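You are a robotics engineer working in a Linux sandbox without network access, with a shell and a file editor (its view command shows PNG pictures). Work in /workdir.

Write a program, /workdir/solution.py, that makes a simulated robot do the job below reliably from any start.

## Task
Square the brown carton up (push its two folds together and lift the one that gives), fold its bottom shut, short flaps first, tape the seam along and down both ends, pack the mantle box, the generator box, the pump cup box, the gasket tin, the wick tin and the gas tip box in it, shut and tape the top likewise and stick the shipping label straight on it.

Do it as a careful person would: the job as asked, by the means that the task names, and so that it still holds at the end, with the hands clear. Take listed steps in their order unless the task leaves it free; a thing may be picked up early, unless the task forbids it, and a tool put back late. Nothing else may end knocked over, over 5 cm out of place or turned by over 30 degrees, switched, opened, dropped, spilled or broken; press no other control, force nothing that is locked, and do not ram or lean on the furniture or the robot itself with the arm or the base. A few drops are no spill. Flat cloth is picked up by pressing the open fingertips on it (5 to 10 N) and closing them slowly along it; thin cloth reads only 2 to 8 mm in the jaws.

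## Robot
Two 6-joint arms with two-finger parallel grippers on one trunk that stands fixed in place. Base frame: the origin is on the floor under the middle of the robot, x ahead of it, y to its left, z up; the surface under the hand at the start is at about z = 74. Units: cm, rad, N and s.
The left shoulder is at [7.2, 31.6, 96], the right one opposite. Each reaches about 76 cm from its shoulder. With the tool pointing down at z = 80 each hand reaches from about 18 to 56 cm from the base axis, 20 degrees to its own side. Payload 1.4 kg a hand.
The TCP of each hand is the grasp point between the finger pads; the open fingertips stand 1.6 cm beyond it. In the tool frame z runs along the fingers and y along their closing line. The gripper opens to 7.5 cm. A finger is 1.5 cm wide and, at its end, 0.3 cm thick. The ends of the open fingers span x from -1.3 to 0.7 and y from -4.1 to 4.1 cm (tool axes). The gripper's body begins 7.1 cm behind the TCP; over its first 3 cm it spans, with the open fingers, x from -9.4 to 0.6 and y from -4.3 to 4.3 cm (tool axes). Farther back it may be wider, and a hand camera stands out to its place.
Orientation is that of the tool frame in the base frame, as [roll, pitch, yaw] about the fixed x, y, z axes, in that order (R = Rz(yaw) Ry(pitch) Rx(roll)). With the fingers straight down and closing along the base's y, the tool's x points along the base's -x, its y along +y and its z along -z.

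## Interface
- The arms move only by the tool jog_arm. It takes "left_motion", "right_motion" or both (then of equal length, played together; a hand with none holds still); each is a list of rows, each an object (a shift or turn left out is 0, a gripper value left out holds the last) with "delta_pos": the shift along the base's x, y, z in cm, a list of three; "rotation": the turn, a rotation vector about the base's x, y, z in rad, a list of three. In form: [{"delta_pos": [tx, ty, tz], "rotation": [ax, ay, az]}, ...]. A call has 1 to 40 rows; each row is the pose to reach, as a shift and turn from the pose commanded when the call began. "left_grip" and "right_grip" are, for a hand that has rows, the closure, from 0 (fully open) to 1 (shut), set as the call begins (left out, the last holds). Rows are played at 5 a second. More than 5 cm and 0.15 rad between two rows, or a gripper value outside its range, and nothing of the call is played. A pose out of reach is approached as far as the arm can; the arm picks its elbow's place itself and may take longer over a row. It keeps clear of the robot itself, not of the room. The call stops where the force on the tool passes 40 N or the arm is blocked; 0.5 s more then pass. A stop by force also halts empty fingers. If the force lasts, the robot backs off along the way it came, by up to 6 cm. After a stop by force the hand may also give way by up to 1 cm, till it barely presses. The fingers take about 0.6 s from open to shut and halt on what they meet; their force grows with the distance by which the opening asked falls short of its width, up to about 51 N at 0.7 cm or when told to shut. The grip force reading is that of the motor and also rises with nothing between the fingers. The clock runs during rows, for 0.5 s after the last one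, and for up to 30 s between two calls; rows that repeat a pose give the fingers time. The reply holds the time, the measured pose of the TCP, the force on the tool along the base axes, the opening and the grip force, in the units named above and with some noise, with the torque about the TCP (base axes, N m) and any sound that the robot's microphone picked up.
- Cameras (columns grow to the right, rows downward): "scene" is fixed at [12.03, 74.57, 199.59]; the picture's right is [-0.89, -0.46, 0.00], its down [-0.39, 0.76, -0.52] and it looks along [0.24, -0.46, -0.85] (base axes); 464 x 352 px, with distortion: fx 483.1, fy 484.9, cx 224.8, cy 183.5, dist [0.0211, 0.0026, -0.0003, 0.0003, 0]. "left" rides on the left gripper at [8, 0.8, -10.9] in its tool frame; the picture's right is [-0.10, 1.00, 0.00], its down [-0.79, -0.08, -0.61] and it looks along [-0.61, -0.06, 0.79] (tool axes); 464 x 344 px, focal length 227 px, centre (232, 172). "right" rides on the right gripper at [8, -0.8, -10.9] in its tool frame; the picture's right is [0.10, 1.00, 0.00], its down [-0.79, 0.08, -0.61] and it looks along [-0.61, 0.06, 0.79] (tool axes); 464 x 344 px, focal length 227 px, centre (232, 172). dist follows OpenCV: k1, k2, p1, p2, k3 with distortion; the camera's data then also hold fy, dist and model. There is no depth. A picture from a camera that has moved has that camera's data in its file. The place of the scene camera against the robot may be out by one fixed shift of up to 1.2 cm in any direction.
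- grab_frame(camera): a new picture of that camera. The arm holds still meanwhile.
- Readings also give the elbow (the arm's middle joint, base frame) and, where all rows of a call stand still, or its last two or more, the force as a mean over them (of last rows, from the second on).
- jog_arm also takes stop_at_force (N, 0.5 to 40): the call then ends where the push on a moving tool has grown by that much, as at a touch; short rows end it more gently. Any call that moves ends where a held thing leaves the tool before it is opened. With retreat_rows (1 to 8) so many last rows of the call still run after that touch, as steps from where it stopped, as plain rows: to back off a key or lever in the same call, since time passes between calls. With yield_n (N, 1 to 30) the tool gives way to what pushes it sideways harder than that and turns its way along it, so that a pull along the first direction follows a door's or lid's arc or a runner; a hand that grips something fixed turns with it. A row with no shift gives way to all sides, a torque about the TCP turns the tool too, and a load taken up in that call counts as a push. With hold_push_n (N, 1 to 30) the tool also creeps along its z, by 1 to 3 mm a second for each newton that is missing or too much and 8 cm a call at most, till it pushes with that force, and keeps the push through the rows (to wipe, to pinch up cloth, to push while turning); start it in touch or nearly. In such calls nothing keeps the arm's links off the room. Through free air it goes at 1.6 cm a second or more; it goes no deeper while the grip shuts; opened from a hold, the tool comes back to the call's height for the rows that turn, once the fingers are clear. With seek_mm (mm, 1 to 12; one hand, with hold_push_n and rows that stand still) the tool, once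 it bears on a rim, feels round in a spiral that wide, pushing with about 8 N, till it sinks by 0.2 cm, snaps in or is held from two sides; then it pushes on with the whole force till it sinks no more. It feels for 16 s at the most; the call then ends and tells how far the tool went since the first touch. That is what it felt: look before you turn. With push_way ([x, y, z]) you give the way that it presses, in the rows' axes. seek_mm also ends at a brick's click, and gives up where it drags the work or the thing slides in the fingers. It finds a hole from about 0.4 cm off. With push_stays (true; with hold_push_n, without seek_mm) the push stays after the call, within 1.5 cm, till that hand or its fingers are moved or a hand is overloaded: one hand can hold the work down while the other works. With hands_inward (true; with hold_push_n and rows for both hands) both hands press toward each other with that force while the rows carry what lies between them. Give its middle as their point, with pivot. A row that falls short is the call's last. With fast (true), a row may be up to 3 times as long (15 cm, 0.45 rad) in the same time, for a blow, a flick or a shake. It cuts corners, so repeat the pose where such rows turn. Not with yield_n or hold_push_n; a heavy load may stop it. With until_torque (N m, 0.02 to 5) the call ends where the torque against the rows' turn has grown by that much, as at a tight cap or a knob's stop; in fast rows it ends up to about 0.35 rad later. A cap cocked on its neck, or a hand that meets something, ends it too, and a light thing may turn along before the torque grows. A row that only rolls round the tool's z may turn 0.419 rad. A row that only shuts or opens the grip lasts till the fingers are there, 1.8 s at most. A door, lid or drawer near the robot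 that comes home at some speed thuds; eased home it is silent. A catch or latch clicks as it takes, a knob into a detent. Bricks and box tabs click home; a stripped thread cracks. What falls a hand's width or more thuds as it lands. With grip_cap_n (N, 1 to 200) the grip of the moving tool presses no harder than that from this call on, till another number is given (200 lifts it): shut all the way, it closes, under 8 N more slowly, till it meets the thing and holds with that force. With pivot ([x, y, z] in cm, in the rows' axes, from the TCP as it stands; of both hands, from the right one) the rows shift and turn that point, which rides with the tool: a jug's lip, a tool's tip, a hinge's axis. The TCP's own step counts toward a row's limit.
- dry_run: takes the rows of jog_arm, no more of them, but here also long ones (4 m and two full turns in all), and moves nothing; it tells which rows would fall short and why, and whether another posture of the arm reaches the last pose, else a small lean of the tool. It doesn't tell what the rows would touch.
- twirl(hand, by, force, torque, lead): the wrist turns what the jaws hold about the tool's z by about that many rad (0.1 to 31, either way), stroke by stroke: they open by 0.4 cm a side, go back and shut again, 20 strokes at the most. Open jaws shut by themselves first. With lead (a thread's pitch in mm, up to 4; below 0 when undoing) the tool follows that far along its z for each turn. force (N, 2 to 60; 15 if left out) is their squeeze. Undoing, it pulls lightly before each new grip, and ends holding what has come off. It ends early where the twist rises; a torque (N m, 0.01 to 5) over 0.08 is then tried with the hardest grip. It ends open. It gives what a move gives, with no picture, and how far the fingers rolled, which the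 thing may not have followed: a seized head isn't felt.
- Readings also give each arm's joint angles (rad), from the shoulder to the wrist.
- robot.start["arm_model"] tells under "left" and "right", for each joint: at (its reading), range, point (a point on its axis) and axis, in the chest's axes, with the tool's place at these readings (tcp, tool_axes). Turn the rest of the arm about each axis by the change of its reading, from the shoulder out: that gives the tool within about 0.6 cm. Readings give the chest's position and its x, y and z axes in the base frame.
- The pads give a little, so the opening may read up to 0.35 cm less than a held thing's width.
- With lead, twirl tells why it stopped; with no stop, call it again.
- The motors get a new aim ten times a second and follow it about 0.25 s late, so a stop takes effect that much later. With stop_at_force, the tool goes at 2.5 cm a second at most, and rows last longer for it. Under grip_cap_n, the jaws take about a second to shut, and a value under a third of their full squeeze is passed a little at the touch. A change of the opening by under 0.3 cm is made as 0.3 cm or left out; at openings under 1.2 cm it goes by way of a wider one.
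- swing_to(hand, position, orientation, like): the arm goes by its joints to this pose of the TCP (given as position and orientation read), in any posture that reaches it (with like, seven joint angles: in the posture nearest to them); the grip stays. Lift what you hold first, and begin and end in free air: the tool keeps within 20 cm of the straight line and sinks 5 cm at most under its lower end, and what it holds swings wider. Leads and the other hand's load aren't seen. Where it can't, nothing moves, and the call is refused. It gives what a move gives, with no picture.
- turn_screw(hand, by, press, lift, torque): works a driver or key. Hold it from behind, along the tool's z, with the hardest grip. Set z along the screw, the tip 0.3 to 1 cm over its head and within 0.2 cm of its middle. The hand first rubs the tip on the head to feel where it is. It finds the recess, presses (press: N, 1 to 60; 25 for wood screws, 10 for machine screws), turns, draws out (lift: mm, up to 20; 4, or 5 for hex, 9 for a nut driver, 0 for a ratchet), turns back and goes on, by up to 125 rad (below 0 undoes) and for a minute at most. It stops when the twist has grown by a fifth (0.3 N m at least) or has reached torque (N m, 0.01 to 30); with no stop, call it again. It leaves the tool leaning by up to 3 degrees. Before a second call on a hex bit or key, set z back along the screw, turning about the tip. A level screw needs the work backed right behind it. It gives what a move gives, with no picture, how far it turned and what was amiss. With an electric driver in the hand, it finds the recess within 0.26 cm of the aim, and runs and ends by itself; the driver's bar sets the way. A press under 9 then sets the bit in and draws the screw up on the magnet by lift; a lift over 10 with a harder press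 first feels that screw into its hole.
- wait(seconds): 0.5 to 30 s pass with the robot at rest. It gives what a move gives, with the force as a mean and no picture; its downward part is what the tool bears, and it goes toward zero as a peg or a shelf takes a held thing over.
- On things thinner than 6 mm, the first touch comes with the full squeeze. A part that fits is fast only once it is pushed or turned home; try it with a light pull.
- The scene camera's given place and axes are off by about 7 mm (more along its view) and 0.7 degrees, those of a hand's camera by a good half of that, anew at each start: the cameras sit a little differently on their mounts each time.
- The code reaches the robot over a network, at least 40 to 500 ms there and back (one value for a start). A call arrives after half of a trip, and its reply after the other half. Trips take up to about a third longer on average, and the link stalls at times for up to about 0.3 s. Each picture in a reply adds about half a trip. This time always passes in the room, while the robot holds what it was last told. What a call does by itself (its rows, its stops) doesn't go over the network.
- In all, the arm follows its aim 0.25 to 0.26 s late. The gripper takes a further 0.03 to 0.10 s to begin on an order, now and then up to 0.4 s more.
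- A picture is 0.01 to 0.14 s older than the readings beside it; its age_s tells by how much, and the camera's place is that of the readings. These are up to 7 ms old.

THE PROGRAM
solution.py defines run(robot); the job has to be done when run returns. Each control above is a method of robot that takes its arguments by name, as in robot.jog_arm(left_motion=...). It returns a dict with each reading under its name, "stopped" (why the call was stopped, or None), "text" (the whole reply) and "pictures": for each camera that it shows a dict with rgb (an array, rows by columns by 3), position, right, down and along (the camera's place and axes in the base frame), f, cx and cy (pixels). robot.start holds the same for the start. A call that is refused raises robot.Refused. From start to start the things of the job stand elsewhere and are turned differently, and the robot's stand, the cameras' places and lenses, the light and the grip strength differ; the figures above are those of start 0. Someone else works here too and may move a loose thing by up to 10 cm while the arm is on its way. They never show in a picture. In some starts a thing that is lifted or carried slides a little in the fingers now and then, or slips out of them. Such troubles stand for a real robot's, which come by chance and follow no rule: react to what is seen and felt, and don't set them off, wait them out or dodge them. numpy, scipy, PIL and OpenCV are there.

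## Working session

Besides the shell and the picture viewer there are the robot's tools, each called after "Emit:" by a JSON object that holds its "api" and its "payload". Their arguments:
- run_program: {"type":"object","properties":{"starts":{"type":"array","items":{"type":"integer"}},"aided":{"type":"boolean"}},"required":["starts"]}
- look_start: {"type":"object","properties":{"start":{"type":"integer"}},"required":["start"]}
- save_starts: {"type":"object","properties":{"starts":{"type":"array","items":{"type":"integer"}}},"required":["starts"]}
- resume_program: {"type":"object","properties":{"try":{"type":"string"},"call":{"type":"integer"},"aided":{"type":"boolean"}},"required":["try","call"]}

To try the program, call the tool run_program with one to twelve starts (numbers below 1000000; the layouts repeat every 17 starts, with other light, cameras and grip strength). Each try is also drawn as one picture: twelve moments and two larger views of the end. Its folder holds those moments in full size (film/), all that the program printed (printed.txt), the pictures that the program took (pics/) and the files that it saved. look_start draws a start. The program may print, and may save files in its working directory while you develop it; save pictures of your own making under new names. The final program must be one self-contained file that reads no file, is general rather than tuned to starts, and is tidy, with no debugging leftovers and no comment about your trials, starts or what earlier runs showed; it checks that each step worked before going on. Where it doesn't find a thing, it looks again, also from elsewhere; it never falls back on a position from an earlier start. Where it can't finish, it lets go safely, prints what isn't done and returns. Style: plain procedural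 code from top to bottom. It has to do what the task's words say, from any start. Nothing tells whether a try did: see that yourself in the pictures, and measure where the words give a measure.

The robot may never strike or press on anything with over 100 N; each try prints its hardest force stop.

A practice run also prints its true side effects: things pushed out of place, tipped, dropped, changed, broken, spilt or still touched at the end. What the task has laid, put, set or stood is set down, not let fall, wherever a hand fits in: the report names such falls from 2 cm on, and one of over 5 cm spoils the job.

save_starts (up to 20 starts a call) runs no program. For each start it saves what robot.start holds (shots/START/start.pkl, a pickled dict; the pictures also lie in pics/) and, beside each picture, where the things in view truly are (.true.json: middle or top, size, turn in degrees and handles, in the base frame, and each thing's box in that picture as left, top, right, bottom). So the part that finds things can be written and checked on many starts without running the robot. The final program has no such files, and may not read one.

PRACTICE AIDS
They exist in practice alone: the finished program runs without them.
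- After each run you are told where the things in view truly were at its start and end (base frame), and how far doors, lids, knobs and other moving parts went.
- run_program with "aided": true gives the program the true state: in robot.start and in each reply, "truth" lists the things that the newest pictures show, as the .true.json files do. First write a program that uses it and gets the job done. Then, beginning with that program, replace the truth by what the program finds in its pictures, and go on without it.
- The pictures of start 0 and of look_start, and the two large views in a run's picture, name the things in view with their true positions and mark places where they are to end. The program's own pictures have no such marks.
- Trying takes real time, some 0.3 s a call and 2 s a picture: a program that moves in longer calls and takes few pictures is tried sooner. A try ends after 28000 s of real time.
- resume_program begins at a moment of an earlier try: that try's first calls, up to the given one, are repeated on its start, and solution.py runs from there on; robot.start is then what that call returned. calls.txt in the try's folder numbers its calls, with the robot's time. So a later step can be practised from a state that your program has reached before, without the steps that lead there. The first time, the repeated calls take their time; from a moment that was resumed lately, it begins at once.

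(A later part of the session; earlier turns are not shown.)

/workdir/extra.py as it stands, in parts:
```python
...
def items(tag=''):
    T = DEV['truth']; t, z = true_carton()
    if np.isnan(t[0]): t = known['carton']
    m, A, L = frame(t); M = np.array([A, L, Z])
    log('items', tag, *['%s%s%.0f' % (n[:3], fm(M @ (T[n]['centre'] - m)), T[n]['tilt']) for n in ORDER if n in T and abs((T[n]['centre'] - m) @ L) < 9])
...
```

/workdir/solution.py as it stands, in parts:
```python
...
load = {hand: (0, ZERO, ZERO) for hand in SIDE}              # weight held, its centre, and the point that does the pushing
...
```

```bash
cd /workdir; cat tabs.py; ls runs/149_start45 runs/149_start45/pics | head -30
```

```text
"""tabs.py RUN...: rectified near wall and top from the last views of some stages (1 px = 1 mm)"""
from off import *
import sys
exec(source()); g=globals(); rows=[]
for run in sys.argv[1:]:
    run='runs/'+run; st=pickle.load(open(run+'/states.pkl','rb')); restore(g,run); V,_=looks(g,run); ims=[]
    for stage in ('put_gun','turn_up','put_gun2'):
        if stage not in st: ims.append(np.zeros((110,320,3),np.uint8)); continue
        k=st[stage]['known']; m,A,L=frame(k['carton'],k['rim']+CARD if stage!='turn_up' else 84.4)
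        u,v=np.meshgrid(np.arange(8,-8,-.1),np.arange(0,11,.1)); P=m-11.35*A+u[...,None]*L-v[...,None]*Z
        for view in [w for w in V if w['stage']==stage][-2:]:
            im=sample(view['rgb'],project(view['camera'],P)).copy(); im[50,::4]=255; ims.append(im)
    rows.append(np.hstack(ims))
cv2.imwrite('t0.png',cv2.resize(np.vstack(rows)[...,::-1],None,fx=1.4,fy=1.4))
runs/149_start45:
calls.txt
dev.pkl
film
film.png
log.txt
pics
printed.txt
solution.py
states.pkl

runs/149_start45/pics:
000_left.json
000_left.png
000_right.json
000_right.png
000_scene.json
000_scene.png
002_left.json
002_left.png
004_right.json
004_right.png
006_left.json
006_left.png
007_right.json
007_right.png
010_left.json
010_left.png
011_right.json
011_right.png
```

```bash
cd /workdir && cat > build.py <<'EOF'
"""python3 build.py [final | run_folder last_stage_done] [stop_stage] -> solution.py"""
import sys,pickle,base64,os,glob,py_compile
src='\n\n\n'.join(open(f).read().strip('\n') for f in sorted(glob.glob('p/p*.py')))+'\n'; a=sys.argv[1:]; blob=None
if a!=['final']:
    if a and a[0].startswith('runs'):
        st=pickle.load(open(a[0]+'/states.pkl','rb'))[a[1]]; a=a[2:]
        blob=base64.b64encode(pickle.dumps(st)).decode(); print('resume call',st['n'])
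    src+='\nBLOB=%r\nSTOP=%r\nEXTRA=%r\n'%(blob,a[0] if a else None,open('extra.py').read())+open('dev.py').read()
open('solution.py','w').write(src); py_compile.compile('solution.py',doraise=True)
EOF
python3 build.py final && cat > lint.py <<'EOF'
import ast,re,collections
src=open('solution.py').read(); t=ast.parse(src)
loads=collections.Counter(n.id for n in ast.walk(t) if isinstance(n,ast.Name) and isinstance(n.ctx,ast.Load))
top=[]
for n in t.body:
    if isinstance(n,(ast.FunctionDef,ast.ClassDef)): top.append(n.name)
    if isinstance(n,ast.Assign): top+=[m.id for x in n.targets for m in ast.walk(x) if isinstance(m,ast.Name)]
print('unused',[n for n in top if not loads[n]], 'twice',[n for n,c in collections.Counter(top).items() if c>1])
import builtins
for f in ast.walk(t):
    if isinstance(f,ast.FunctionDef):
        st={m.id for m in ast.walk(f) if isinstance(m,ast.Name) and isinstance(m.ctx,ast.Store)}|{a.arg for a in f.args.args}
        ld={m.id for m in ast.walk(f) if isinstance(m,ast.Name) and isinstance(m.ctx,ast.Load)}
        if st-ld-{'_'}: print(f.name,'unused local',st-ld-{'_'})
allst={m.id for m in ast.walk(t) if isinstance(m,ast.Name) and isinstance(m.ctx,ast.Store)}|{a.arg for a in ast.walk(t) if isinstance(a,ast.arg)}|{f.name for f in ast.walk(t) if isinstance(f,(ast.FunctionDef,ast.ClassDef,ast.ExceptHandler))}
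print('undefined',[n for n in loads if n not in allst and not hasattr(builtins,n)])
print(len(src.split('\n')),'lines; longest',max(map(len,src.split('\n'))), sum(len(l)>140 for l in src.split('\n')))
EOF
python3 lint.py
```

```text
unused ['HEIGHT', 'clearance', 'effort', 'run'] twice []
undefined ['np', 'math', 'cv2', 'itertools', 're']
2105 lines; longest 156 8
```

Emit:
{"api": "run_program", "payload": {"starts": [102,103,104,105,106,107]}}

```text
start 102: the program ran to its end; ended at 1188 s after 446 calls; force stops 0; side effects: none; picture: runs/154_start102/film.png
truly, at the start (base frame, cm): brown carton middle [40.6, 9.5, 74.2], turned -90.0 degrees; mantle box middle [56.5, 28.7, 76.7], turned 175.0 degrees; brown carton inside top [36.2, 9.5, 81.8], turned -90.0 degrees; generator box middle [57.2, 50.2, 76.4], turned 175.0 degrees; pump cup box middle [46.0, 29.3, 76.6], turned 179.0 degrees; gasket tin middle [57.6, 39.2, 76.4], turned 175.0 degrees; wick tin middle [46.6, 39.8, 76.8], turned 179.0 degrees; gas tip box middle [46.2, 50.8, 76.5], turned 179.0 degrees; shipping label middle [48.1, -40.1, 82.7], turned -91.0 degrees; brown carton back bottom flap middle [31.8, -5.5, 75.1], turned to 0.0 degrees (shut 90.0, open 0.0); brown carton front bottom flap middle [31.7, 9.5, 74.2], turned to 0.0 degrees (shut 90.0, open 0.0); brown carton left bottom flap middle [32.1, 13.0, 74.8], turned to 0.0 degrees (shut 90.0, open 0.0); brown carton back wall middle [40.7, -5.5, 75.1], turned to 178.0 degrees (shut 90.0, open 0.0); brown carton left wall middle [40.6, 13.0, 74.8], turned to 2.0 degrees (shut 90.0, open 0.0); brown carton back top flap middle [49.6, -5.5, 75.1], turned to 0.0 degrees (shut 90.0, open 0.0); brown carton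 front top flap middle [49.5, 9.5, 74.2], turned to 0.0 degrees (shut 90.0, open 0.0)
truly, at the end (base frame, cm): brown carton middle [42.4, 2.8, 79.2], turned 12.0 degrees; shipping label middle [43.2, -1.7, 84.5], turned -77.0 degrees; brown carton left top flap middle [36.7, -6.3, 83.9], turned to 90.0 degrees (shut 90.0, open 0.0); brown carton back top flap middle [44.7, -8.6, 84.3], turned to 90.0 degrees (shut 90.0, open 0.0); red tape gun middle [48.3, -24.7, 78.1], turned -2.0 degrees; brown carton back wall middle [45.5, -12.3, 79.2], turned to 90.1 degrees (shut 90.0, open 0.0); brown carton left wall middle [33.0, -7.0, 79.2], turned to 89.9 degrees (shut 90.0, open 0.0); packing tool board middle [48.7, -31.7, 74.6], turned -91.0 degrees; label feeder middle [50.8, -40.2, 78.9], turned -91.0 degrees; brown carton front top flap middle [43.1, -1.0, 84.3], turned to 90.3 degrees (shut 90.0, open 0.0); order board middle [52.1, 40.0, 74.6], turned 177.0 degrees; brown carton right top flap middle [51.1, -3.3, 83.9], turned to 90.0 degrees (shut 90.0, open 0.0)
truly, parts that move: brown carton back bottom flap turns from 90 (shut) to 0 (open) degrees: 0 at the start, -11.6 to 90.3 on the way, 90 at the end; brown carton front bottom flap turns from 90 (shut) to 0 (open) degrees: 0 at the start, -1.2 to 90.3 on the way, 90.2 at the end; brown carton left bottom flap turns from 90 (shut) to 0 (open) degrees: 0 at the start, 0 to 164.9 on the way, 89.7 at the end; brown carton back wall turns from 90 (shut) to 0 (open) degrees: 178 at the start, 45 to 178 on the way, 90.1 at the end; brown carton left wall turns from 90 (shut) to 0 (open) degrees: 2 at the start, 2 to 135 on the way, 89.9 at the end; brown carton back top flap turns from 90 (shut) to 0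 (open) degrees: 0 at the start, -1.4 to 90.3 on the way, 90 at the end; brown carton front top flap turns from 90 (shut) to 0 (open) degrees: 0 at the start, -1.6 to 90.3 on the way, 90.3 at the end; brown carton left top flap turns from 90 (shut) to 0 (open) degrees: 0 at the start, -1.6 to 164.6 on the way, 90 at the end
The carton is packed, taped and labelled.

start 103: the program ran to its end; ended at 1364 s after 452 calls; force stops 0; side effects: none; picture: runs/154_start103/film.png
truly, at the start (base frame, cm): mantle box middle [43.4, 39.2, 76.7], turned 67.0 degrees; brown carton inside top [46.9, 9.9, 81.8], turned -88.0 degrees; generator box middle [63.7, 32.1, 76.4], turned 68.0 degrees; pump cup box middle [47.1, 49.1, 76.6], turned 72.0 degrees; gasket tin middle [53.0, 35.1, 76.4], turned 67.0 degrees; wick tin middle [56.9, 45.4, 76.8], turned 72.0 degrees; gas tip box middle [67.6, 42.4, 76.5], turned 72.0 degrees; shipping label middle [54.4, -39.9, 82.7], turned -89.0 degrees; brown carton back bottom flap middle [43.0, -5.2, 75.1], turned to 0.0 degrees (shut 90.0, open 0.0); brown carton front bottom flap middle [42.5, 9.8, 74.2], turned to 0.0 degrees (shut 90.0, open 0.0); brown carton left bottom flap middle [42.8, 13.3, 74.8], turned to 0.0 degrees (shut 90.0, open 0.0); order board middle [55.4, 40.0, 74.6], turned 69.0 degrees; brown carton back wall middle [51.9, -4.9, 75.1], turned to 178.0 degrees (shut 90.0, open 0.0); brown carton left wall middle [51.3, 13.6, 74.8], turned to 2.0 degrees (shut 90.0, open 0.0); brown carton back top flap middle [60.7, -4.7, 75.1], turned to 0.0 degrees (shut 90.0, open 0.0); brown carton front top flap middle [60.3, 10.3, 74.2], turned to 0.0 degrees (shut 90.0, open 0.0)
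truly, at the end (base frame, cm): brown carton middle [43.0, 1.5, 79.2], turned 12.0 degrees; shipping label middle [43.7, -2.4, 84.5], turned -77.0 degrees; brown carton left top flap middle [37.4, -7.4, 83.8], turned to 92.2 degrees (shut 90.0, open 0.0); brown carton back top flap middle [45.5, -9.8, 84.3], turned to 90.2 degrees (shut 90.0, open 0.0); brown carton left wall middle [33.7, -8.3, 79.2], turned to 89.2 degrees (shut 90.0, open 0.0); brown carton back wall middle [46.3, -13.5, 79.2], turned to 90.8 degrees (shut 90.0, open 0.0); brown carton front top flap middle [43.8, -2.2, 84.3], turned to 90.4 degrees (shut 90.0, open 0.0); red tape gun middle [54.9, -24.4, 78.1], turned 0.0 degrees; brown carton right top flap middle [51.9, -4.5, 83.7], turned to 93.9 degrees (shut 90.0, open 0.0); packing tool board middle [54.8, -31.4, 74.6], turned -89.0 degrees; label feeder middle [57.0, -39.9, 78.9], turned -89.0 degrees; order board middle [55.4, 40.0, 74.6], turned 69.0 degrees
truly, parts that move: brown carton back bottom flap turns from 90 (shut) to 0 (open) degrees: 0 at the start, -11.7 to 90.4 on the way, 90 at the end; brown carton front bottom flap turns from 90 (shut) to 0 (open) degrees: 0 at the start, 0 to 90.5 on the way, 90 at the end; brown carton left bottom flap turns from 90 (shut) to 0 (open) degrees: 0 at the start, 0 to 172 on the way, 89.7 at the end; brown carton back wall turns from 90 (shut) to 0 (open) degrees: 178 at the start, 45 to 178 on the way, 90.8 at the end; brown carton left wall turns from 90 (shut) to 0 (open) degrees: 2 at the start, 2 to 135 on the way, 89.2 at the end; brown carton back top flap turns from 90 (shut) to 0 (open) degrees: 0 at the start, -1.2 to 90.5 on the way, 90.2 at the end; brown carton front top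 flap turns from 90 (shut) to 0 (open) degrees: 0 at the start, -1.7 to 90.5 on the way, 90.4 at the end; brown carton left top flap turns from 90 (shut) to 0 (open) degrees: 0 at the start, -1.4 to 164.6 on the way, 92.2 at the end
The carton is packed, taped and labelled.

start 104: the program ran to its end; ended at 1195 s after 451 calls; force stops 0; side effects: none; picture: runs/154_start104/film.png
truly, at the start (base frame, cm): brown carton middle [47.0, -0.2, 74.2], turned -90.0 degrees; mantle box middle [56.9, 23.1, 76.7], turned 167.0 degrees; brown carton inside top [42.5, -0.2, 81.8], turned -90.0 degrees; generator box middle [60.3, 44.3, 76.4], turned 168.0 degrees; pump cup box middle [46.6, 25.0, 76.6], turned 172.0 degrees; gasket tin middle [59.3, 33.3, 76.4], turned 167.0 degrees; wick tin middle [48.5, 35.3, 76.8], turned 172.0 degrees; gas tip box middle [49.5, 46.3, 76.5], turned 172.0 degrees; shipping label middle [51.0, -51.5, 82.7], turned -90.0 degrees; brown carton front bottom flap middle [38.1, -0.2, 74.2], turned to 0.0 degrees (shut 90.0, open 0.0); brown carton left bottom flap middle [38.5, 3.3, 74.8], turned to 0.0 degrees (shut 90.0, open 0.0); brown carton back bottom flap middle [38.1, -15.2, 75.1], turned to 0.0 degrees (shut 90.0, open 0.0); copper reserve cap middle [42.5, 61.2, 76.1], turned -90.0 degrees; brown carton left wall middle [47.0, 3.3, 74.8], turned to 2.0 degrees (shut 90.0, open 0.0); brown carton back wall middle [47.0, -15.2, 75.1], turned to 178.0 degrees (shut 90.0, open 0.0); black outer flame cap middle [51.0, 61.2, 76.4], turned -90.0 degrees
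truly, at the end (base frame, cm): brown carton middle [42.1, 2.5, 79.2], turned 11.0 degrees; shipping label middle [43.0, -1.9, 84.5], turned -79.0 degrees; brown carton left top flap middle [36.3, -6.5, 83.9], turned to 90.0 degrees (shut 90.0, open 0.0); brown carton back top flap middle [44.2, -8.9, 84.3], turned to 90.0 degrees (shut 90.0, open 0.0); brown carton back wall middle [44.9, -12.6, 79.2], turned to 89.7 degrees (shut 90.0, open 0.0); brown carton left wall middle [32.5, -7.2, 79.2], turned to 90.3 degrees (shut 90.0, open 0.0); red tape gun middle [50.5, -36.2, 78.1], turned 0.0 degrees; brown carton front top flap middle [42.8, -1.3, 84.3], turned to 90.3 degrees (shut 90.0, open 0.0); order board middle [54.0, 34.8, 74.6], turned 169.0 degrees; brown carton right top flap middle [50.7, -3.7, 83.7], turned to 93.8 degrees (shut 90.0, open 0.0); packing tool board middle [51.5, -43.0, 74.6], turned -90.0 degrees; label feeder middle [53.6, -51.5, 78.9], turned -90.0 degrees
truly, parts that move: brown carton front bottom flap turns from 90 (shut) to 0 (open) degrees: 0 at the start, -0.5 to 90.3 on the way, 90 at the end; brown carton left bottom flap turns from 90 (shut) to 0 (open) degrees: 0 at the start, 0 to 172 on the way, 89.7 at the end; brown carton back bottom flap turns from 90 (shut) to 0 (open) degrees: 0 at the start, -11.1 to 90.3 on the way, 90 at the end; brown carton left wall turns from 90 (shut) to 0 (open) degrees: 2 at the start, 2 to 135 on the way, 90.3 at the end; brown carton back wall turns from 90 (shut) to 0 (open) degrees: 178 at the start, 45 to 178 on the way, 89.7 at the end; brown carton back top flap turns from 90 (shut) to 0 (open) degrees: 0 at the start, -1.6 to 90.4 on the way, 90 at the end; brown carton left top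 flap turns from 90 (shut) to 0 (open) degrees: 0 at the start, -1.4 to 156.6 on the way, 90 at the end; brown carton front top flap turns from 90 (shut) to 0 (open) degrees: 0 at the start, -1.2 to 90.4 on the way, 90.3 at the end
The carton is packed, taped and labelled.

start 105: the program ran to its end; ended at 1184 s after 456 calls; force stops 0; side effects: none; picture: runs/154_start105/film.png
truly, at the start (base frame, cm): brown carton middle [40.0, 3.7, 74.2], turned -106.0 degrees; mantle box middle [52.8, 36.8, 76.7], turned -110.0 degrees; brown carton inside top [35.7, 4.9, 81.8], turned -106.0 degrees; generator box middle [32.2, 42.9, 76.4], turned -110.0 degrees; pump cup box middle [49.6, 26.8, 76.6], turned -106.0 degrees; gasket tin middle [43.0, 40.5, 76.4], turned -110.0 degrees; wick tin middle [39.6, 30.0, 76.8], turned -106.0 degrees; gas tip box middle [28.8, 32.5, 76.5], turned -105.0 degrees; brown carton back bottom flap middle [27.4, -8.3, 75.1], turned to 0.0 degrees (shut 90.0, open 0.0); copper reserve cap middle [32.5, 61.2, 76.1], turned -90.0 degrees; brown carton back wall middle [36.0, -10.7, 75.1], turned to 178.0 degrees (shut 90.0, open 0.0); brown carton front bottom flap middle [31.4, 6.1, 74.2], turned to 0.0 degrees (shut 90.0, open 0.0); brown carton left bottom flap middle [32.8, 9.4, 74.8], turned to 0.0 degrees (shut 90.0, open 0.0); winged air valve middle [32.5, 68.3, 76.2], turned -90.0 degrees; brown carton left wall middle [40.9, 7.1, 74.8], turned to 2.0 degrees (shut 90.0, open 0.0); black outer flame cap middle [41.0, 61.2, 76.4], turned -90.0 degrees
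truly, at the end (base frame, cm): brown carton middle [43.7, 1.5, 79.2], turned 9.0 degrees; shipping label middle [44.5, -3.6, 84.5], turned -81.0 degrees; red tape gun middle [39.0, -37.7, 78.1], turned -1.0 degrees; brown carton left top flap middle [37.6, -7.3, 83.9], turned to 90.0 degrees (shut 90.0, open 0.0); brown carton back top flap middle [45.4, -10.0, 84.3], turned to 90.0 degrees (shut 90.0, open 0.0); order board middle [40.8, 35.4, 74.6], turned -108.0 degrees; brown carton left wall middle [33.8, -7.9, 79.2], turned to 90.2 degrees (shut 90.0, open 0.0); brown carton back wall middle [46.0, -13.7, 79.2], turned to 89.8 degrees (shut 90.0, open 0.0); packing tool board middle [39.5, -44.5, 74.6], turned -90.0 degrees; brown carton front top flap middle [44.3, -2.3, 84.3], turned to 90.3 degrees (shut 90.0, open 0.0); label feeder middle [41.6, -53.0, 78.9], turned -90.0 degrees; copper reserve cap middle [32.5, 61.2, 76.1], turned -90.0 degrees
truly, parts that move: brown carton back bottom flap turns from 90 (shut) to 0 (open) degrees: 0 at the start, -11.8 to 90.3 on the way, 90 at the end; brown carton back wall turns from 90 (shut) to 0 (open) degrees: 178 at the start, 45 to 178 on the way, 89.8 at the end; brown carton front bottom flap turns from 90 (shut) to 0 (open) degrees: 0 at the start, -0.8 to 90.3 on the way, 90 at the end; brown carton left bottom flap turns from 90 (shut) to 0 (open) degrees: 0 at the start, 0 to 166 on the way, 89.7 at the end; brown carton left wall turns from 90 (shut) to 0 (open) degrees: 2 at the start, 2 to 135 on the way, 90.2 at the end; brown carton back top flap turns from 90 (shut) to 0 (open) degrees: 0 at the start, -1.4 to 90.3 on the way, 90 at the end; brown carton right bottom flap turns from 90 (shut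) to 0 (open) degrees: -0 at the start, -1.2 to 163.9 on the way, 89.7 at the end; brown carton right wall turns from 90 (shut) to 0 (open) degrees: 2 at the start, 2 to 90.4 on the way, 90.2 at the end
The carton is packed, taped and labelled.

start 106: the program ran to its end; ended at 1300 s after 459 calls; force stops 0; side effects: none; picture: runs/154_start106/film.png
truly, at the start (base frame, cm): brown carton middle [41.5, 10.4, 74.2], turned -104.0 degrees; mantle box middle [46.7, 37.8, 76.7], turned -163.0 degrees; brown carton inside top [37.1, 11.5, 81.8], turned -104.0 degrees; generator box middle [39.1, 57.9, 76.4], turned -162.0 degrees; pump cup box middle [36.8, 34.3, 76.6], turned -158.0 degrees; gasket tin middle [43.7, 47.9, 76.4], turned -163.0 degrees; wick tin middle [33.3, 44.2, 76.8], turned -158.0 degrees; gas tip box middle [28.7, 54.3, 76.5], turned -158.0 degrees; shipping label middle [42.8, -41.4, 82.7], turned -90.0 degrees; brown carton back bottom flap middle [29.3, -2.0, 75.1], turned to 0.0 degrees (shut 90.0, open 0.0); brown carton front bottom flap middle [32.8, 12.5, 74.2], turned to 0.0 degrees (shut 90.0, open 0.0); brown carton back wall middle [37.9, -4.1, 75.1], turned to 178.0 degrees (shut 90.0, open 0.0); brown carton left bottom flap middle [34.0, 15.9, 74.8], turned to 0.0 degrees (shut 90.0, open 0.0); brown carton left wall middle [42.3, 13.8, 74.8], turned to 2.0 degrees (shut 90.0, open 0.0); order board middle [38.3, 46.5, 74.6], turned -161.0 degrees; brown carton back top flap middle [46.5, -6.2, 75.1], turned to 0.0 degrees (shut 90.0, open 0.0)
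truly, at the end (base frame, cm): brown carton middle [43.3, 1.2, 79.2], turned 8.0 degrees; shipping label middle [43.9, -3.2, 84.5], turned -81.0 degrees; red tape gun middle [42.8, -25.8, 78.1], turned -1.0 degrees; brown carton left top flap middle [37.0, -7.4, 83.9], turned to 90.2 degrees (shut 90.0, open 0.0); brown carton back top flap middle [44.8, -10.2, 84.3], turned to 90.1 degrees (shut 90.0, open 0.0); brown carton back wall middle [45.4, -14.0, 79.2], turned to 89.8 degrees (shut 90.0, open 0.0); label feeder middle [45.5, -41.4, 78.9], turned -90.0 degrees; packing tool board middle [43.3, -32.9, 74.6], turned -90.0 degrees; brown carton left wall middle [33.3, -8.0, 79.2], turned to 90.2 degrees (shut 90.0, open 0.0); brown carton front top flap middle [43.8, -2.5, 84.3], turned to 90.3 degrees (shut 90.0, open 0.0); order board middle [38.3, 46.5, 74.6], turned -161.0 degrees; brown carton right top flap middle [51.6, -5.3, 83.8], turned to 91.2 degrees (shut 90.0, open 0.0)
truly, parts that move: brown carton back bottom flap turns from 90 (shut) to 0 (open) degrees: 0 at the start, -11.5 to 90.4 on the way, 90 at the end; brown carton front bottom flap turns from 90 (shut) to 0 (open) degrees: 0 at the start, -0.2 to 90.4 on the way, 90 at the end; brown carton back wall turns from 90 (shut) to 0 (open) degrees: 178 at the start, 45 to 178 on the way, 89.8 at the end; brown carton left bottom flap turns from 90 (shut) to 0 (open) degrees: 0 at the start, 0 to 166.7 on the way, 89.7 at the end; brown carton left wall turns from 90 (shut) to 0 (open) degrees: 2 at the start, 2 to 135 on the way, 90.2 at the end; brown carton back top flap turns from 90 (shut) to 0 (open) degrees: 0 at the start, -1.3 to 90.4 on the way, 90.1 at the end; brown carton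 right bottom flap turns from 90 (shut) to 0 (open) degrees: -0 at the start, -1.4 to 162.6 on the way, 89.7 at the end; brown carton right wall turns from 90 (shut) to 0 (open) degrees: 2 at the start, 2 to 91.6 on the way, 90.2 at the end
The carton is packed, taped and labelled.

start 107: the program ran to its end; ended at 663 s after 264 calls; force stops 0; side effects: none; picture: runs/154_start107/film.png
truly, at the start (base frame, cm): brown carton middle [34.4, -1.7, 74.2], turned -103.0 degrees; mantle box middle [33.5, 19.3, 76.7], turned 123.0 degrees; brown carton inside top [30.0, -0.7, 81.8], turned -103.0 degrees; generator box middle [50.8, 32.1, 76.4], turned 123.0 degrees; pump cup box middle [27.4, 27.9, 76.6], turned 127.0 degrees; gasket tin middle [42.4, 24.9, 76.4], turned 123.0 degrees; wick tin middle [36.0, 33.9, 76.8], turned 127.0 degrees; gas tip box middle [44.4, 41.1, 76.5], turned 128.0 degrees; shipping label middle [39.8, -57.9, 82.7], turned -91.0 degrees; brown carton front bottom flap middle [25.7, 0.2, 74.2], turned to 0.0 degrees (shut 90.0, open 0.0); brown carton left bottom flap middle [26.9, 3.6, 74.8], turned to 0.0 degrees (shut 90.0, open 0.0); brown carton left wall middle [35.2, 1.7, 74.8], turned to 2.0 degrees (shut 90.0, open 0.0); brown carton back bottom flap middle [22.4, -14.4, 75.1], turned to 0.0 degrees (shut 90.0, open 0.0); brown carton back wall middle [31.1, -16.4, 75.1], turned to 178.0 degrees (shut 90.0, open 0.0); order board middle [39.6, 29.7, 74.6], turned 125.0 degrees; brown carton left top flap middle [43.4, -0.2, 74.8], turned to 0.0 degrees (shut 90.0, open 0.0)
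truly, at the end (base frame, cm): brown carton middle [41.8, 9.5, 79.2], turned 0.0 degrees; mantle box middle [31.8, 18.9, 76.7], turned 121.0 degrees; brown carton inside top [41.8, 1.8, 74.8], turned 0.0 degrees; generator box middle [50.8, 32.1, 76.4], turned 123.0 degrees; pump cup box middle [27.4, 27.9, 76.6], turned 127.0 degrees; gasket tin middle [42.4, 24.9, 76.4], turned 123.0 degrees; gas tip box middle [44.4, 41.1, 76.5], turned 128.0 degrees; shipping label middle [39.8, -57.9, 82.7], turned -91.0 degrees; brown carton front top flap middle [41.8, 9.5, 88.1], turned to -0.5 degrees (shut 90.0, open 0.0); brown carton back top flap middle [41.7, -5.8, 88.1], turned to 1.0 degrees (shut 90.0, open 0.0); order board middle [39.6, 29.7, 74.6], turned 125.0 degrees; brown carton left top flap middle [30.6, 1.8, 87.7], turned to 1.0 degrees (shut 90.0, open 0.0); red tape gun middle [40.4, -42.7, 78.1], turned -2.0 degrees; brown carton back wall middle [41.7, -5.9, 79.2], turned to 89.3 degrees (shut 90.0, open 0.0); brown carton left wall middle [30.5, 1.8, 79.2], turned to 90.7 degrees (shut 90.0, open 0.0); packing tool board middle [40.5, -49.5, 74.6], turned -91.0 degrees
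truly, parts that move: brown carton front bottom flap turns from 90 (shut) to 0 (open) degrees: 0 at the start, -1.3 to 90.3 on the way, 90.2 at the end; brown carton left bottom flap turns from 90 (shut) to 0 (open) degrees: 0 at the start, 0 to 165.6 on the way, 89.9 at the end; brown carton left wall turns from 90 (shut) to 0 (open) degrees: 2 at the start, 2 to 135 on the way, 90.7 at the end; brown carton back bottom flap turns from 90 (shut) to 0 (open) degrees: 0 at the start, -11.9 to 90.3 on the way, 90 at the end; brown carton back wall turns from 90 (shut) to 0 (open) degrees: 178 at the start, 45 to 178 on the way, 89.3 at the end; brown carton left top flap turns from 90 (shut) to 0 (open) degrees: 0 at the start, -1.6 to 1 on the way, 1 at the end; brown carton back top flap turns from 90 (shut) to 0 (open) degrees: 0 at the start, -1.3 to 6.4 on the way, 1 at the end; brown carton front top flap turns from 90 (shut) to 0 (open) degrees: 0 at the start, -0.9 to 3.9 on the way, -0.5 at the end
Stopped: the mantle box keeps slipping from the fingers. Not done: packing, folding the top shut, taping the top, sticking the label on, putting the tape gun back.
```

```bash
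cd /workdir && cp solution.py v/final_154.py; tail -75 runs/154_start107/calls.txt | cut -c1-200; ls runs/154_start107/pics/*.png | tail -22; cat pic.py
```

```text
190 452.4 s jog_arm
191 452.4 s grab_frame
192 456.6 s jog_arm
193 458.2 s jog_arm
194 460.6 s jog_arm
195 469.2 s jog_arm
196 471.6 s jog_arm
197 475.6 s jog_arm
198 479.2 s jog_arm
199 479.2 s grab_frame
200 479.3 s grab_frame
201 483.1 s jog_arm
202 486.8 s jog_arm
203 488.8 s jog_arm
204 496.0 s jog_arm
205 498.2 s jog_arm
206 500.2 s jog_arm
207 501.5 s jog_arm
208 505.1 s jog_arm
209 505.2 s grab_frame
210 505.3 s grab_frame
211 511.1 s jog_arm
212 511.2 s grab_frame
213 514.4 s jog_arm
214 516.3 s jog_arm
215 520.3 s jog_arm
216 522.6 s jog_arm
217 527.5 s jog_arm
218 527.5 s grab_frame
219 534.5 s jog_arm
220 539.8 s jog_arm
221 541.8 s jog_arm
222 543.4 s jog_arm
223 547.0 s jog_arm
224 547.1 s grab_frame
225 550.2 s jog_arm
226 552.4 s jog_arm
227 556.6 s jog_arm
228 559.0 s jog_arm
229 564.0 s jog_arm
230 564.0 s grab_frame
231 571.4 s jog_arm
232 576.7 s jog_arm
233 578.3 s jog_arm
234 579.9 s jog_arm
235 583.5 s jog_arm
236 583.5 s grab_frame
237 586.8 s jog_arm
238 588.9 s jog_arm
239 593.3 s jog_arm
240 595.6 s jog_arm
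241 600.9 s jog_arm
242 601.0 s grab_frame
243 608.3 s jog_arm
244 613.7 s jog_arm
245 615.3 s jog_arm
246 616.8 s jog_arm
247 620.5 s jog_arm
248 620.5 s grab_frame
249 623.7 s jog_arm
250 625.7 s jog_arm
251 629.9 s jog_arm
252 632.2 s jog_arm
253 637.5 s jog_arm
254 637.5 s grab_frame
255 644.9 s jog_arm
256 650.2 s jog_arm
257 651.8 s jog_arm
258 653.4 s jog_arm
259 654.7 s jog_arm
260 656.5 s jog_arm
261 659.5 s jog_arm
262 660.8 s jog_arm
263 661.6 s jog_arm
264 663.4 s jog_arm
runs/154_start107/pics/171_right.png
runs/154_start107/pics/178_left.png
runs/154_start107/pics/179_right.png
runs/154_start107/pics/181_right.png
runs/154_start107/pics/183_right.png
runs/154_start107/pics/190_right.png
runs/154_start107/pics/200_right.png
runs/154_start107/pics/224_left.png
runs/154_start107/pics/225_right.png
runs/154_start107/pics/227_left.png
runs/154_start107/pics/236_left.png
runs/154_start107/pics/237_right.png
runs/154_start107/pics/247_left.png
runs/154_start107/pics/248_right.png
runs/154_start107/pics/251_left.png
runs/154_start107/pics/257_left.png
runs/154_start107/pics/264_left.png
runs/154_start107/pics/270_left.png
runs/154_start107/pics/277_left.png
runs/154_start107/pics/283_left.png
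runs/154_start107/pics/290_left.png
runs/154_start107/pics/296_left.png
"""pic.py RUN out cols scale n1 n2 ... : montage of recorded looks"""
import sys,pickle,cv2,numpy as np
L={l['n']:l for l in pickle.load(open('runs/'+sys.argv[1]+'/dev.pkl','rb'))['looks']}
if len(sys.argv)==2: print(*['%d%s'%(n,l['hand'][0]) for n,l in L.items() if n>60]); sys.exit()
ims=[]
for n in sys.argv[5:]:
    im=cv2.imdecode(L[int(n)]['png'],1)[:344,:,::-1].copy(); sc=float(sys.argv[4]); im=cv2.resize(im,None,fx=sc,fy=sc,interpolation=cv2.INTER_CUBIC if sc>1 else cv2.INTER_AREA)
    cv2.putText(im,n,(3,14),0,.5,(0,255,255),1); ims.append(im)
c=int(sys.argv[3]); ims+=[ims[0]*0]*(-len(ims)%c)
cv2.imwrite(sys.argv[2],np.vstack([np.hstack(ims[i:i+c]) for i in range(0,len(ims),c)]))
```

View /workdir/runs/154_start107/film.png

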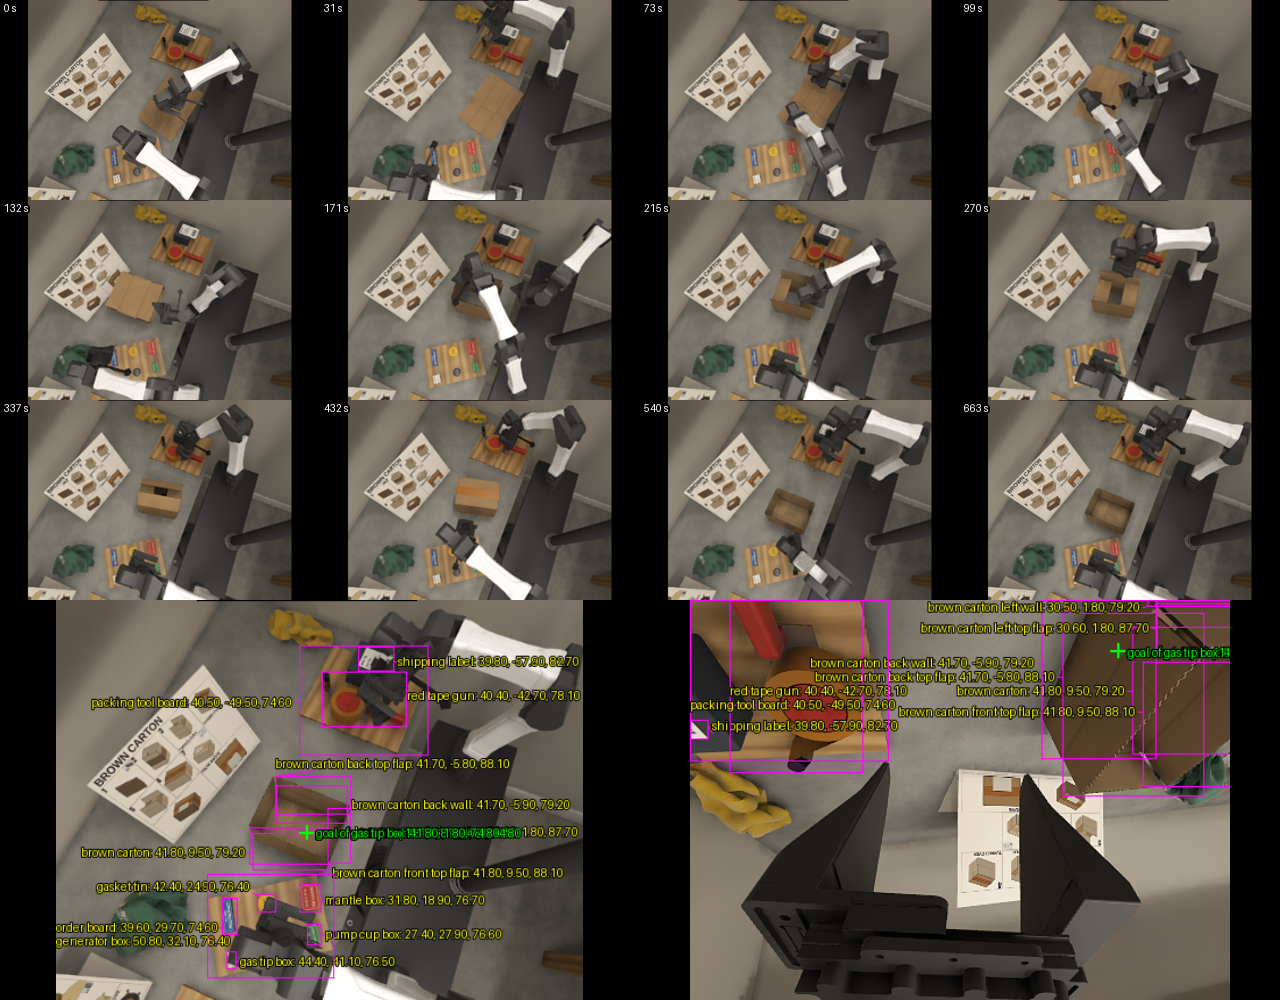

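```bash
cd /workdir && cat mont.py; cd runs/154_start107/pics; python3 /workdir/mont.py /workdir/t0.png 4 0.7 251_left.png 257_left.png 264_left.png 270_left.png 277_left.png 283_left.png 290_left.png 296_left.png
```

```text
import sys,cv2,numpy as np
out=sys.argv[1];cols=int(sys.argv[2]);sc=float(sys.argv[3])
ims=[]
for f in sys.argv[4:]:
    im=cv2.imread(f)
    im=cv2.resize(im,None,fx=sc,fy=sc,interpolation=cv2.INTER_CUBIC if sc>1 else cv2.INTER_AREA)
    cv2.putText(im,f.split('/')[-1][:-4],(3,14),0,0.5,(0,255,255),1)
    ims.append(im)
H=max(i.shape[0] for i in ims);W=max(i.shape[1] for i in ims)
ims=[cv2.copyMakeBorder(i,0,H-i.shape[0],0,W-i.shape[1],0) for i in ims]
while len(ims)%cols: ims.append(ims[0]*0)
cv2.imwrite(out,np.vstack([np.hstack(ims[i:i+cols]) for i in range(0,len(ims),cols)]))
```

View /workdir/t0.png

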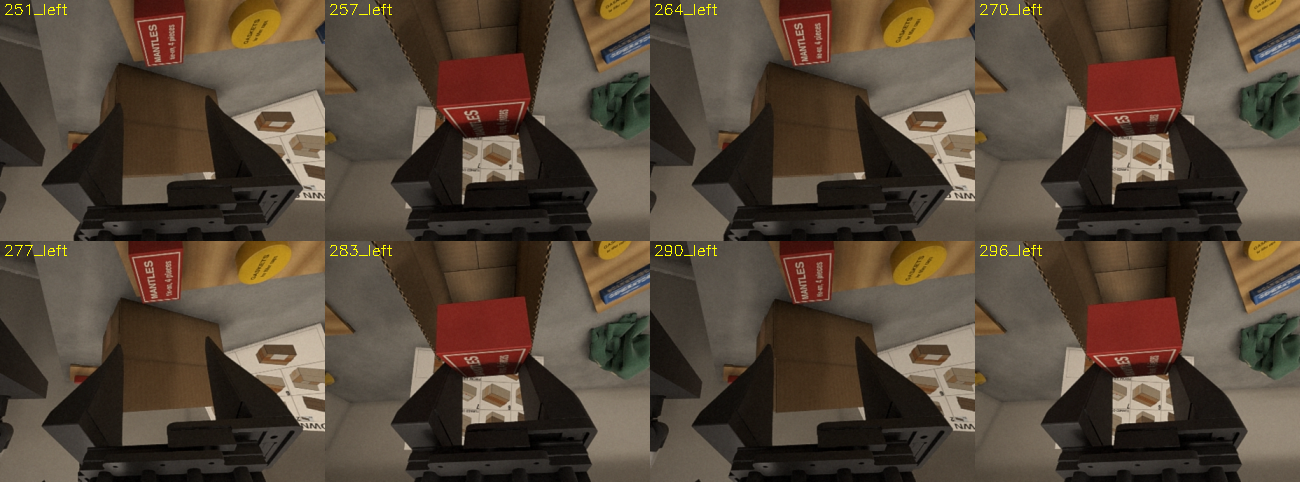

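```bash
cd /workdir && python3 build.py pack; grep -h -A3 'item mant' runs/14[39]_*/log.txt | grep -E 'item mant|^[0-9]+ w|inhand' | paste - - - | cut -c1-170
```

```text
218 item mant [62.0 28.4 19.6 -0.5] 0.56 [62.1 28.3 76.7 -161.0]	222 w4.90 p19	224 inhand [1.1 0.1 -0.0 0.4] 0.53 t9
218 item mant [56.6 30.1 83.6 -0.3] 0.63 [56.8 30.3 76.7 -96.0]	222 w4.91 p-0	224 inhand [-0.6 -0.1 -0.2 0.1] 0.50 t14
218 item mant [52.7 37.0 70.2 -0.2] 0.65 [52.8 36.8 76.7 -110.0]	222 w4.90 p-0	224 inhand [-0.1 -0.1 -0.0 -0.1] 0.56 t17
216 item mant [46.5 37.8 17.9 0.1] 0.67 [46.7 37.8 76.7 -163.0]	220 w4.89 p-0	222 inhand [-0.1 -0.3 -0.0 -0.4] 0.57 t18
218 item mant [33.4 19.1 122.9 0.1] 0.58 [33.5 19.3 76.7 123.0]	222 w4.90 p30	224 inhand [-46.4 -0.2 0.1 -0.3] 0.53 t16
230 item mant [33.0 19.0 122.2 0.1] 0.58 [33.1 19.2 76.7 122.0]	234 w4.91 p30	236 inhand [-0.5 -0.4 0.1 -0.3] 0.52 t16
218 item mant [57.1 40.2 81.0 -0.3] 0.65 [57.3 40.2 76.7 -99.0]	222 w4.88 p-0	224 inhand [-1.3 -0.0 0.0 0.2] 0.59 t14
250 item mant [56.6 29.7 35.4 -0.3] 0.63 [56.6 29.5 76.7 -145.0]	254 w4.90 p12	256 inhand [0.2 -0.2 -0.0 0.1] 0.56 t4
293 item mant [28.3 39.8 69.7 0.3] 0.64 [28.3 40.0 76.7 69.0]	297 w4.90 p-0	299 inhand [-2.9 -0.2 -0.1 -0.4] 0.55 t18
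217 item mant [55.2 25.6 29.2 -0.3] 0.63 [55.2 25.6 76.7 -152.0]	221 w4.90 p4	223 inhand [-0.1 -0.3 -0.1 0.2] 0.55 t9
218 item mant [54.7 34.6 19.7 -0.1] 0.66 [55.1 34.8 76.7 -161.0]	222 w4.90 p4	224 inhand [-0.1 -0.6 -0.0 -0.3] 0.56 t10
219 item mant [51.8 61.9 146.5 -0.4] 0.56 [52.2 62.1 76.7 -33.0]	223 w5.08 p0	225 inhand [-1.0 0.3 0.1 -0.0] 0.57 t16
219 item mant [47.4 54.3 157.2 -0.1] 0.65 [47.7 54.4 76.7 -23.0]	223 w4.90 p-0	225 inhand [0.2 -0.3 0.1 -0.1] 0.53 t13
219 item mant [51.2 33.1 -2.2 0.0] 0.68 [51.4 33.0 76.7 177.0]	223 w4.90 p-0	225 inhand [0.6 -0.3 -0.0 -0.2] 0.56 t14
218 item mant [56.6 28.6 -5.0 -0.3] 0.59 [56.5 28.7 76.7 175.0]	222 w4.91 p8	224 inhand [-0.0 -0.3 -0.0 -0.2] 0.53 t6
209 item mant [43.6 39.3 67.4 -0.1] 0.62 [43.4 39.2 76.7 67.0]	213 w4.94 p-0	215 inhand [0.4 -0.3 0.0 0.2] 0.53 t18
```

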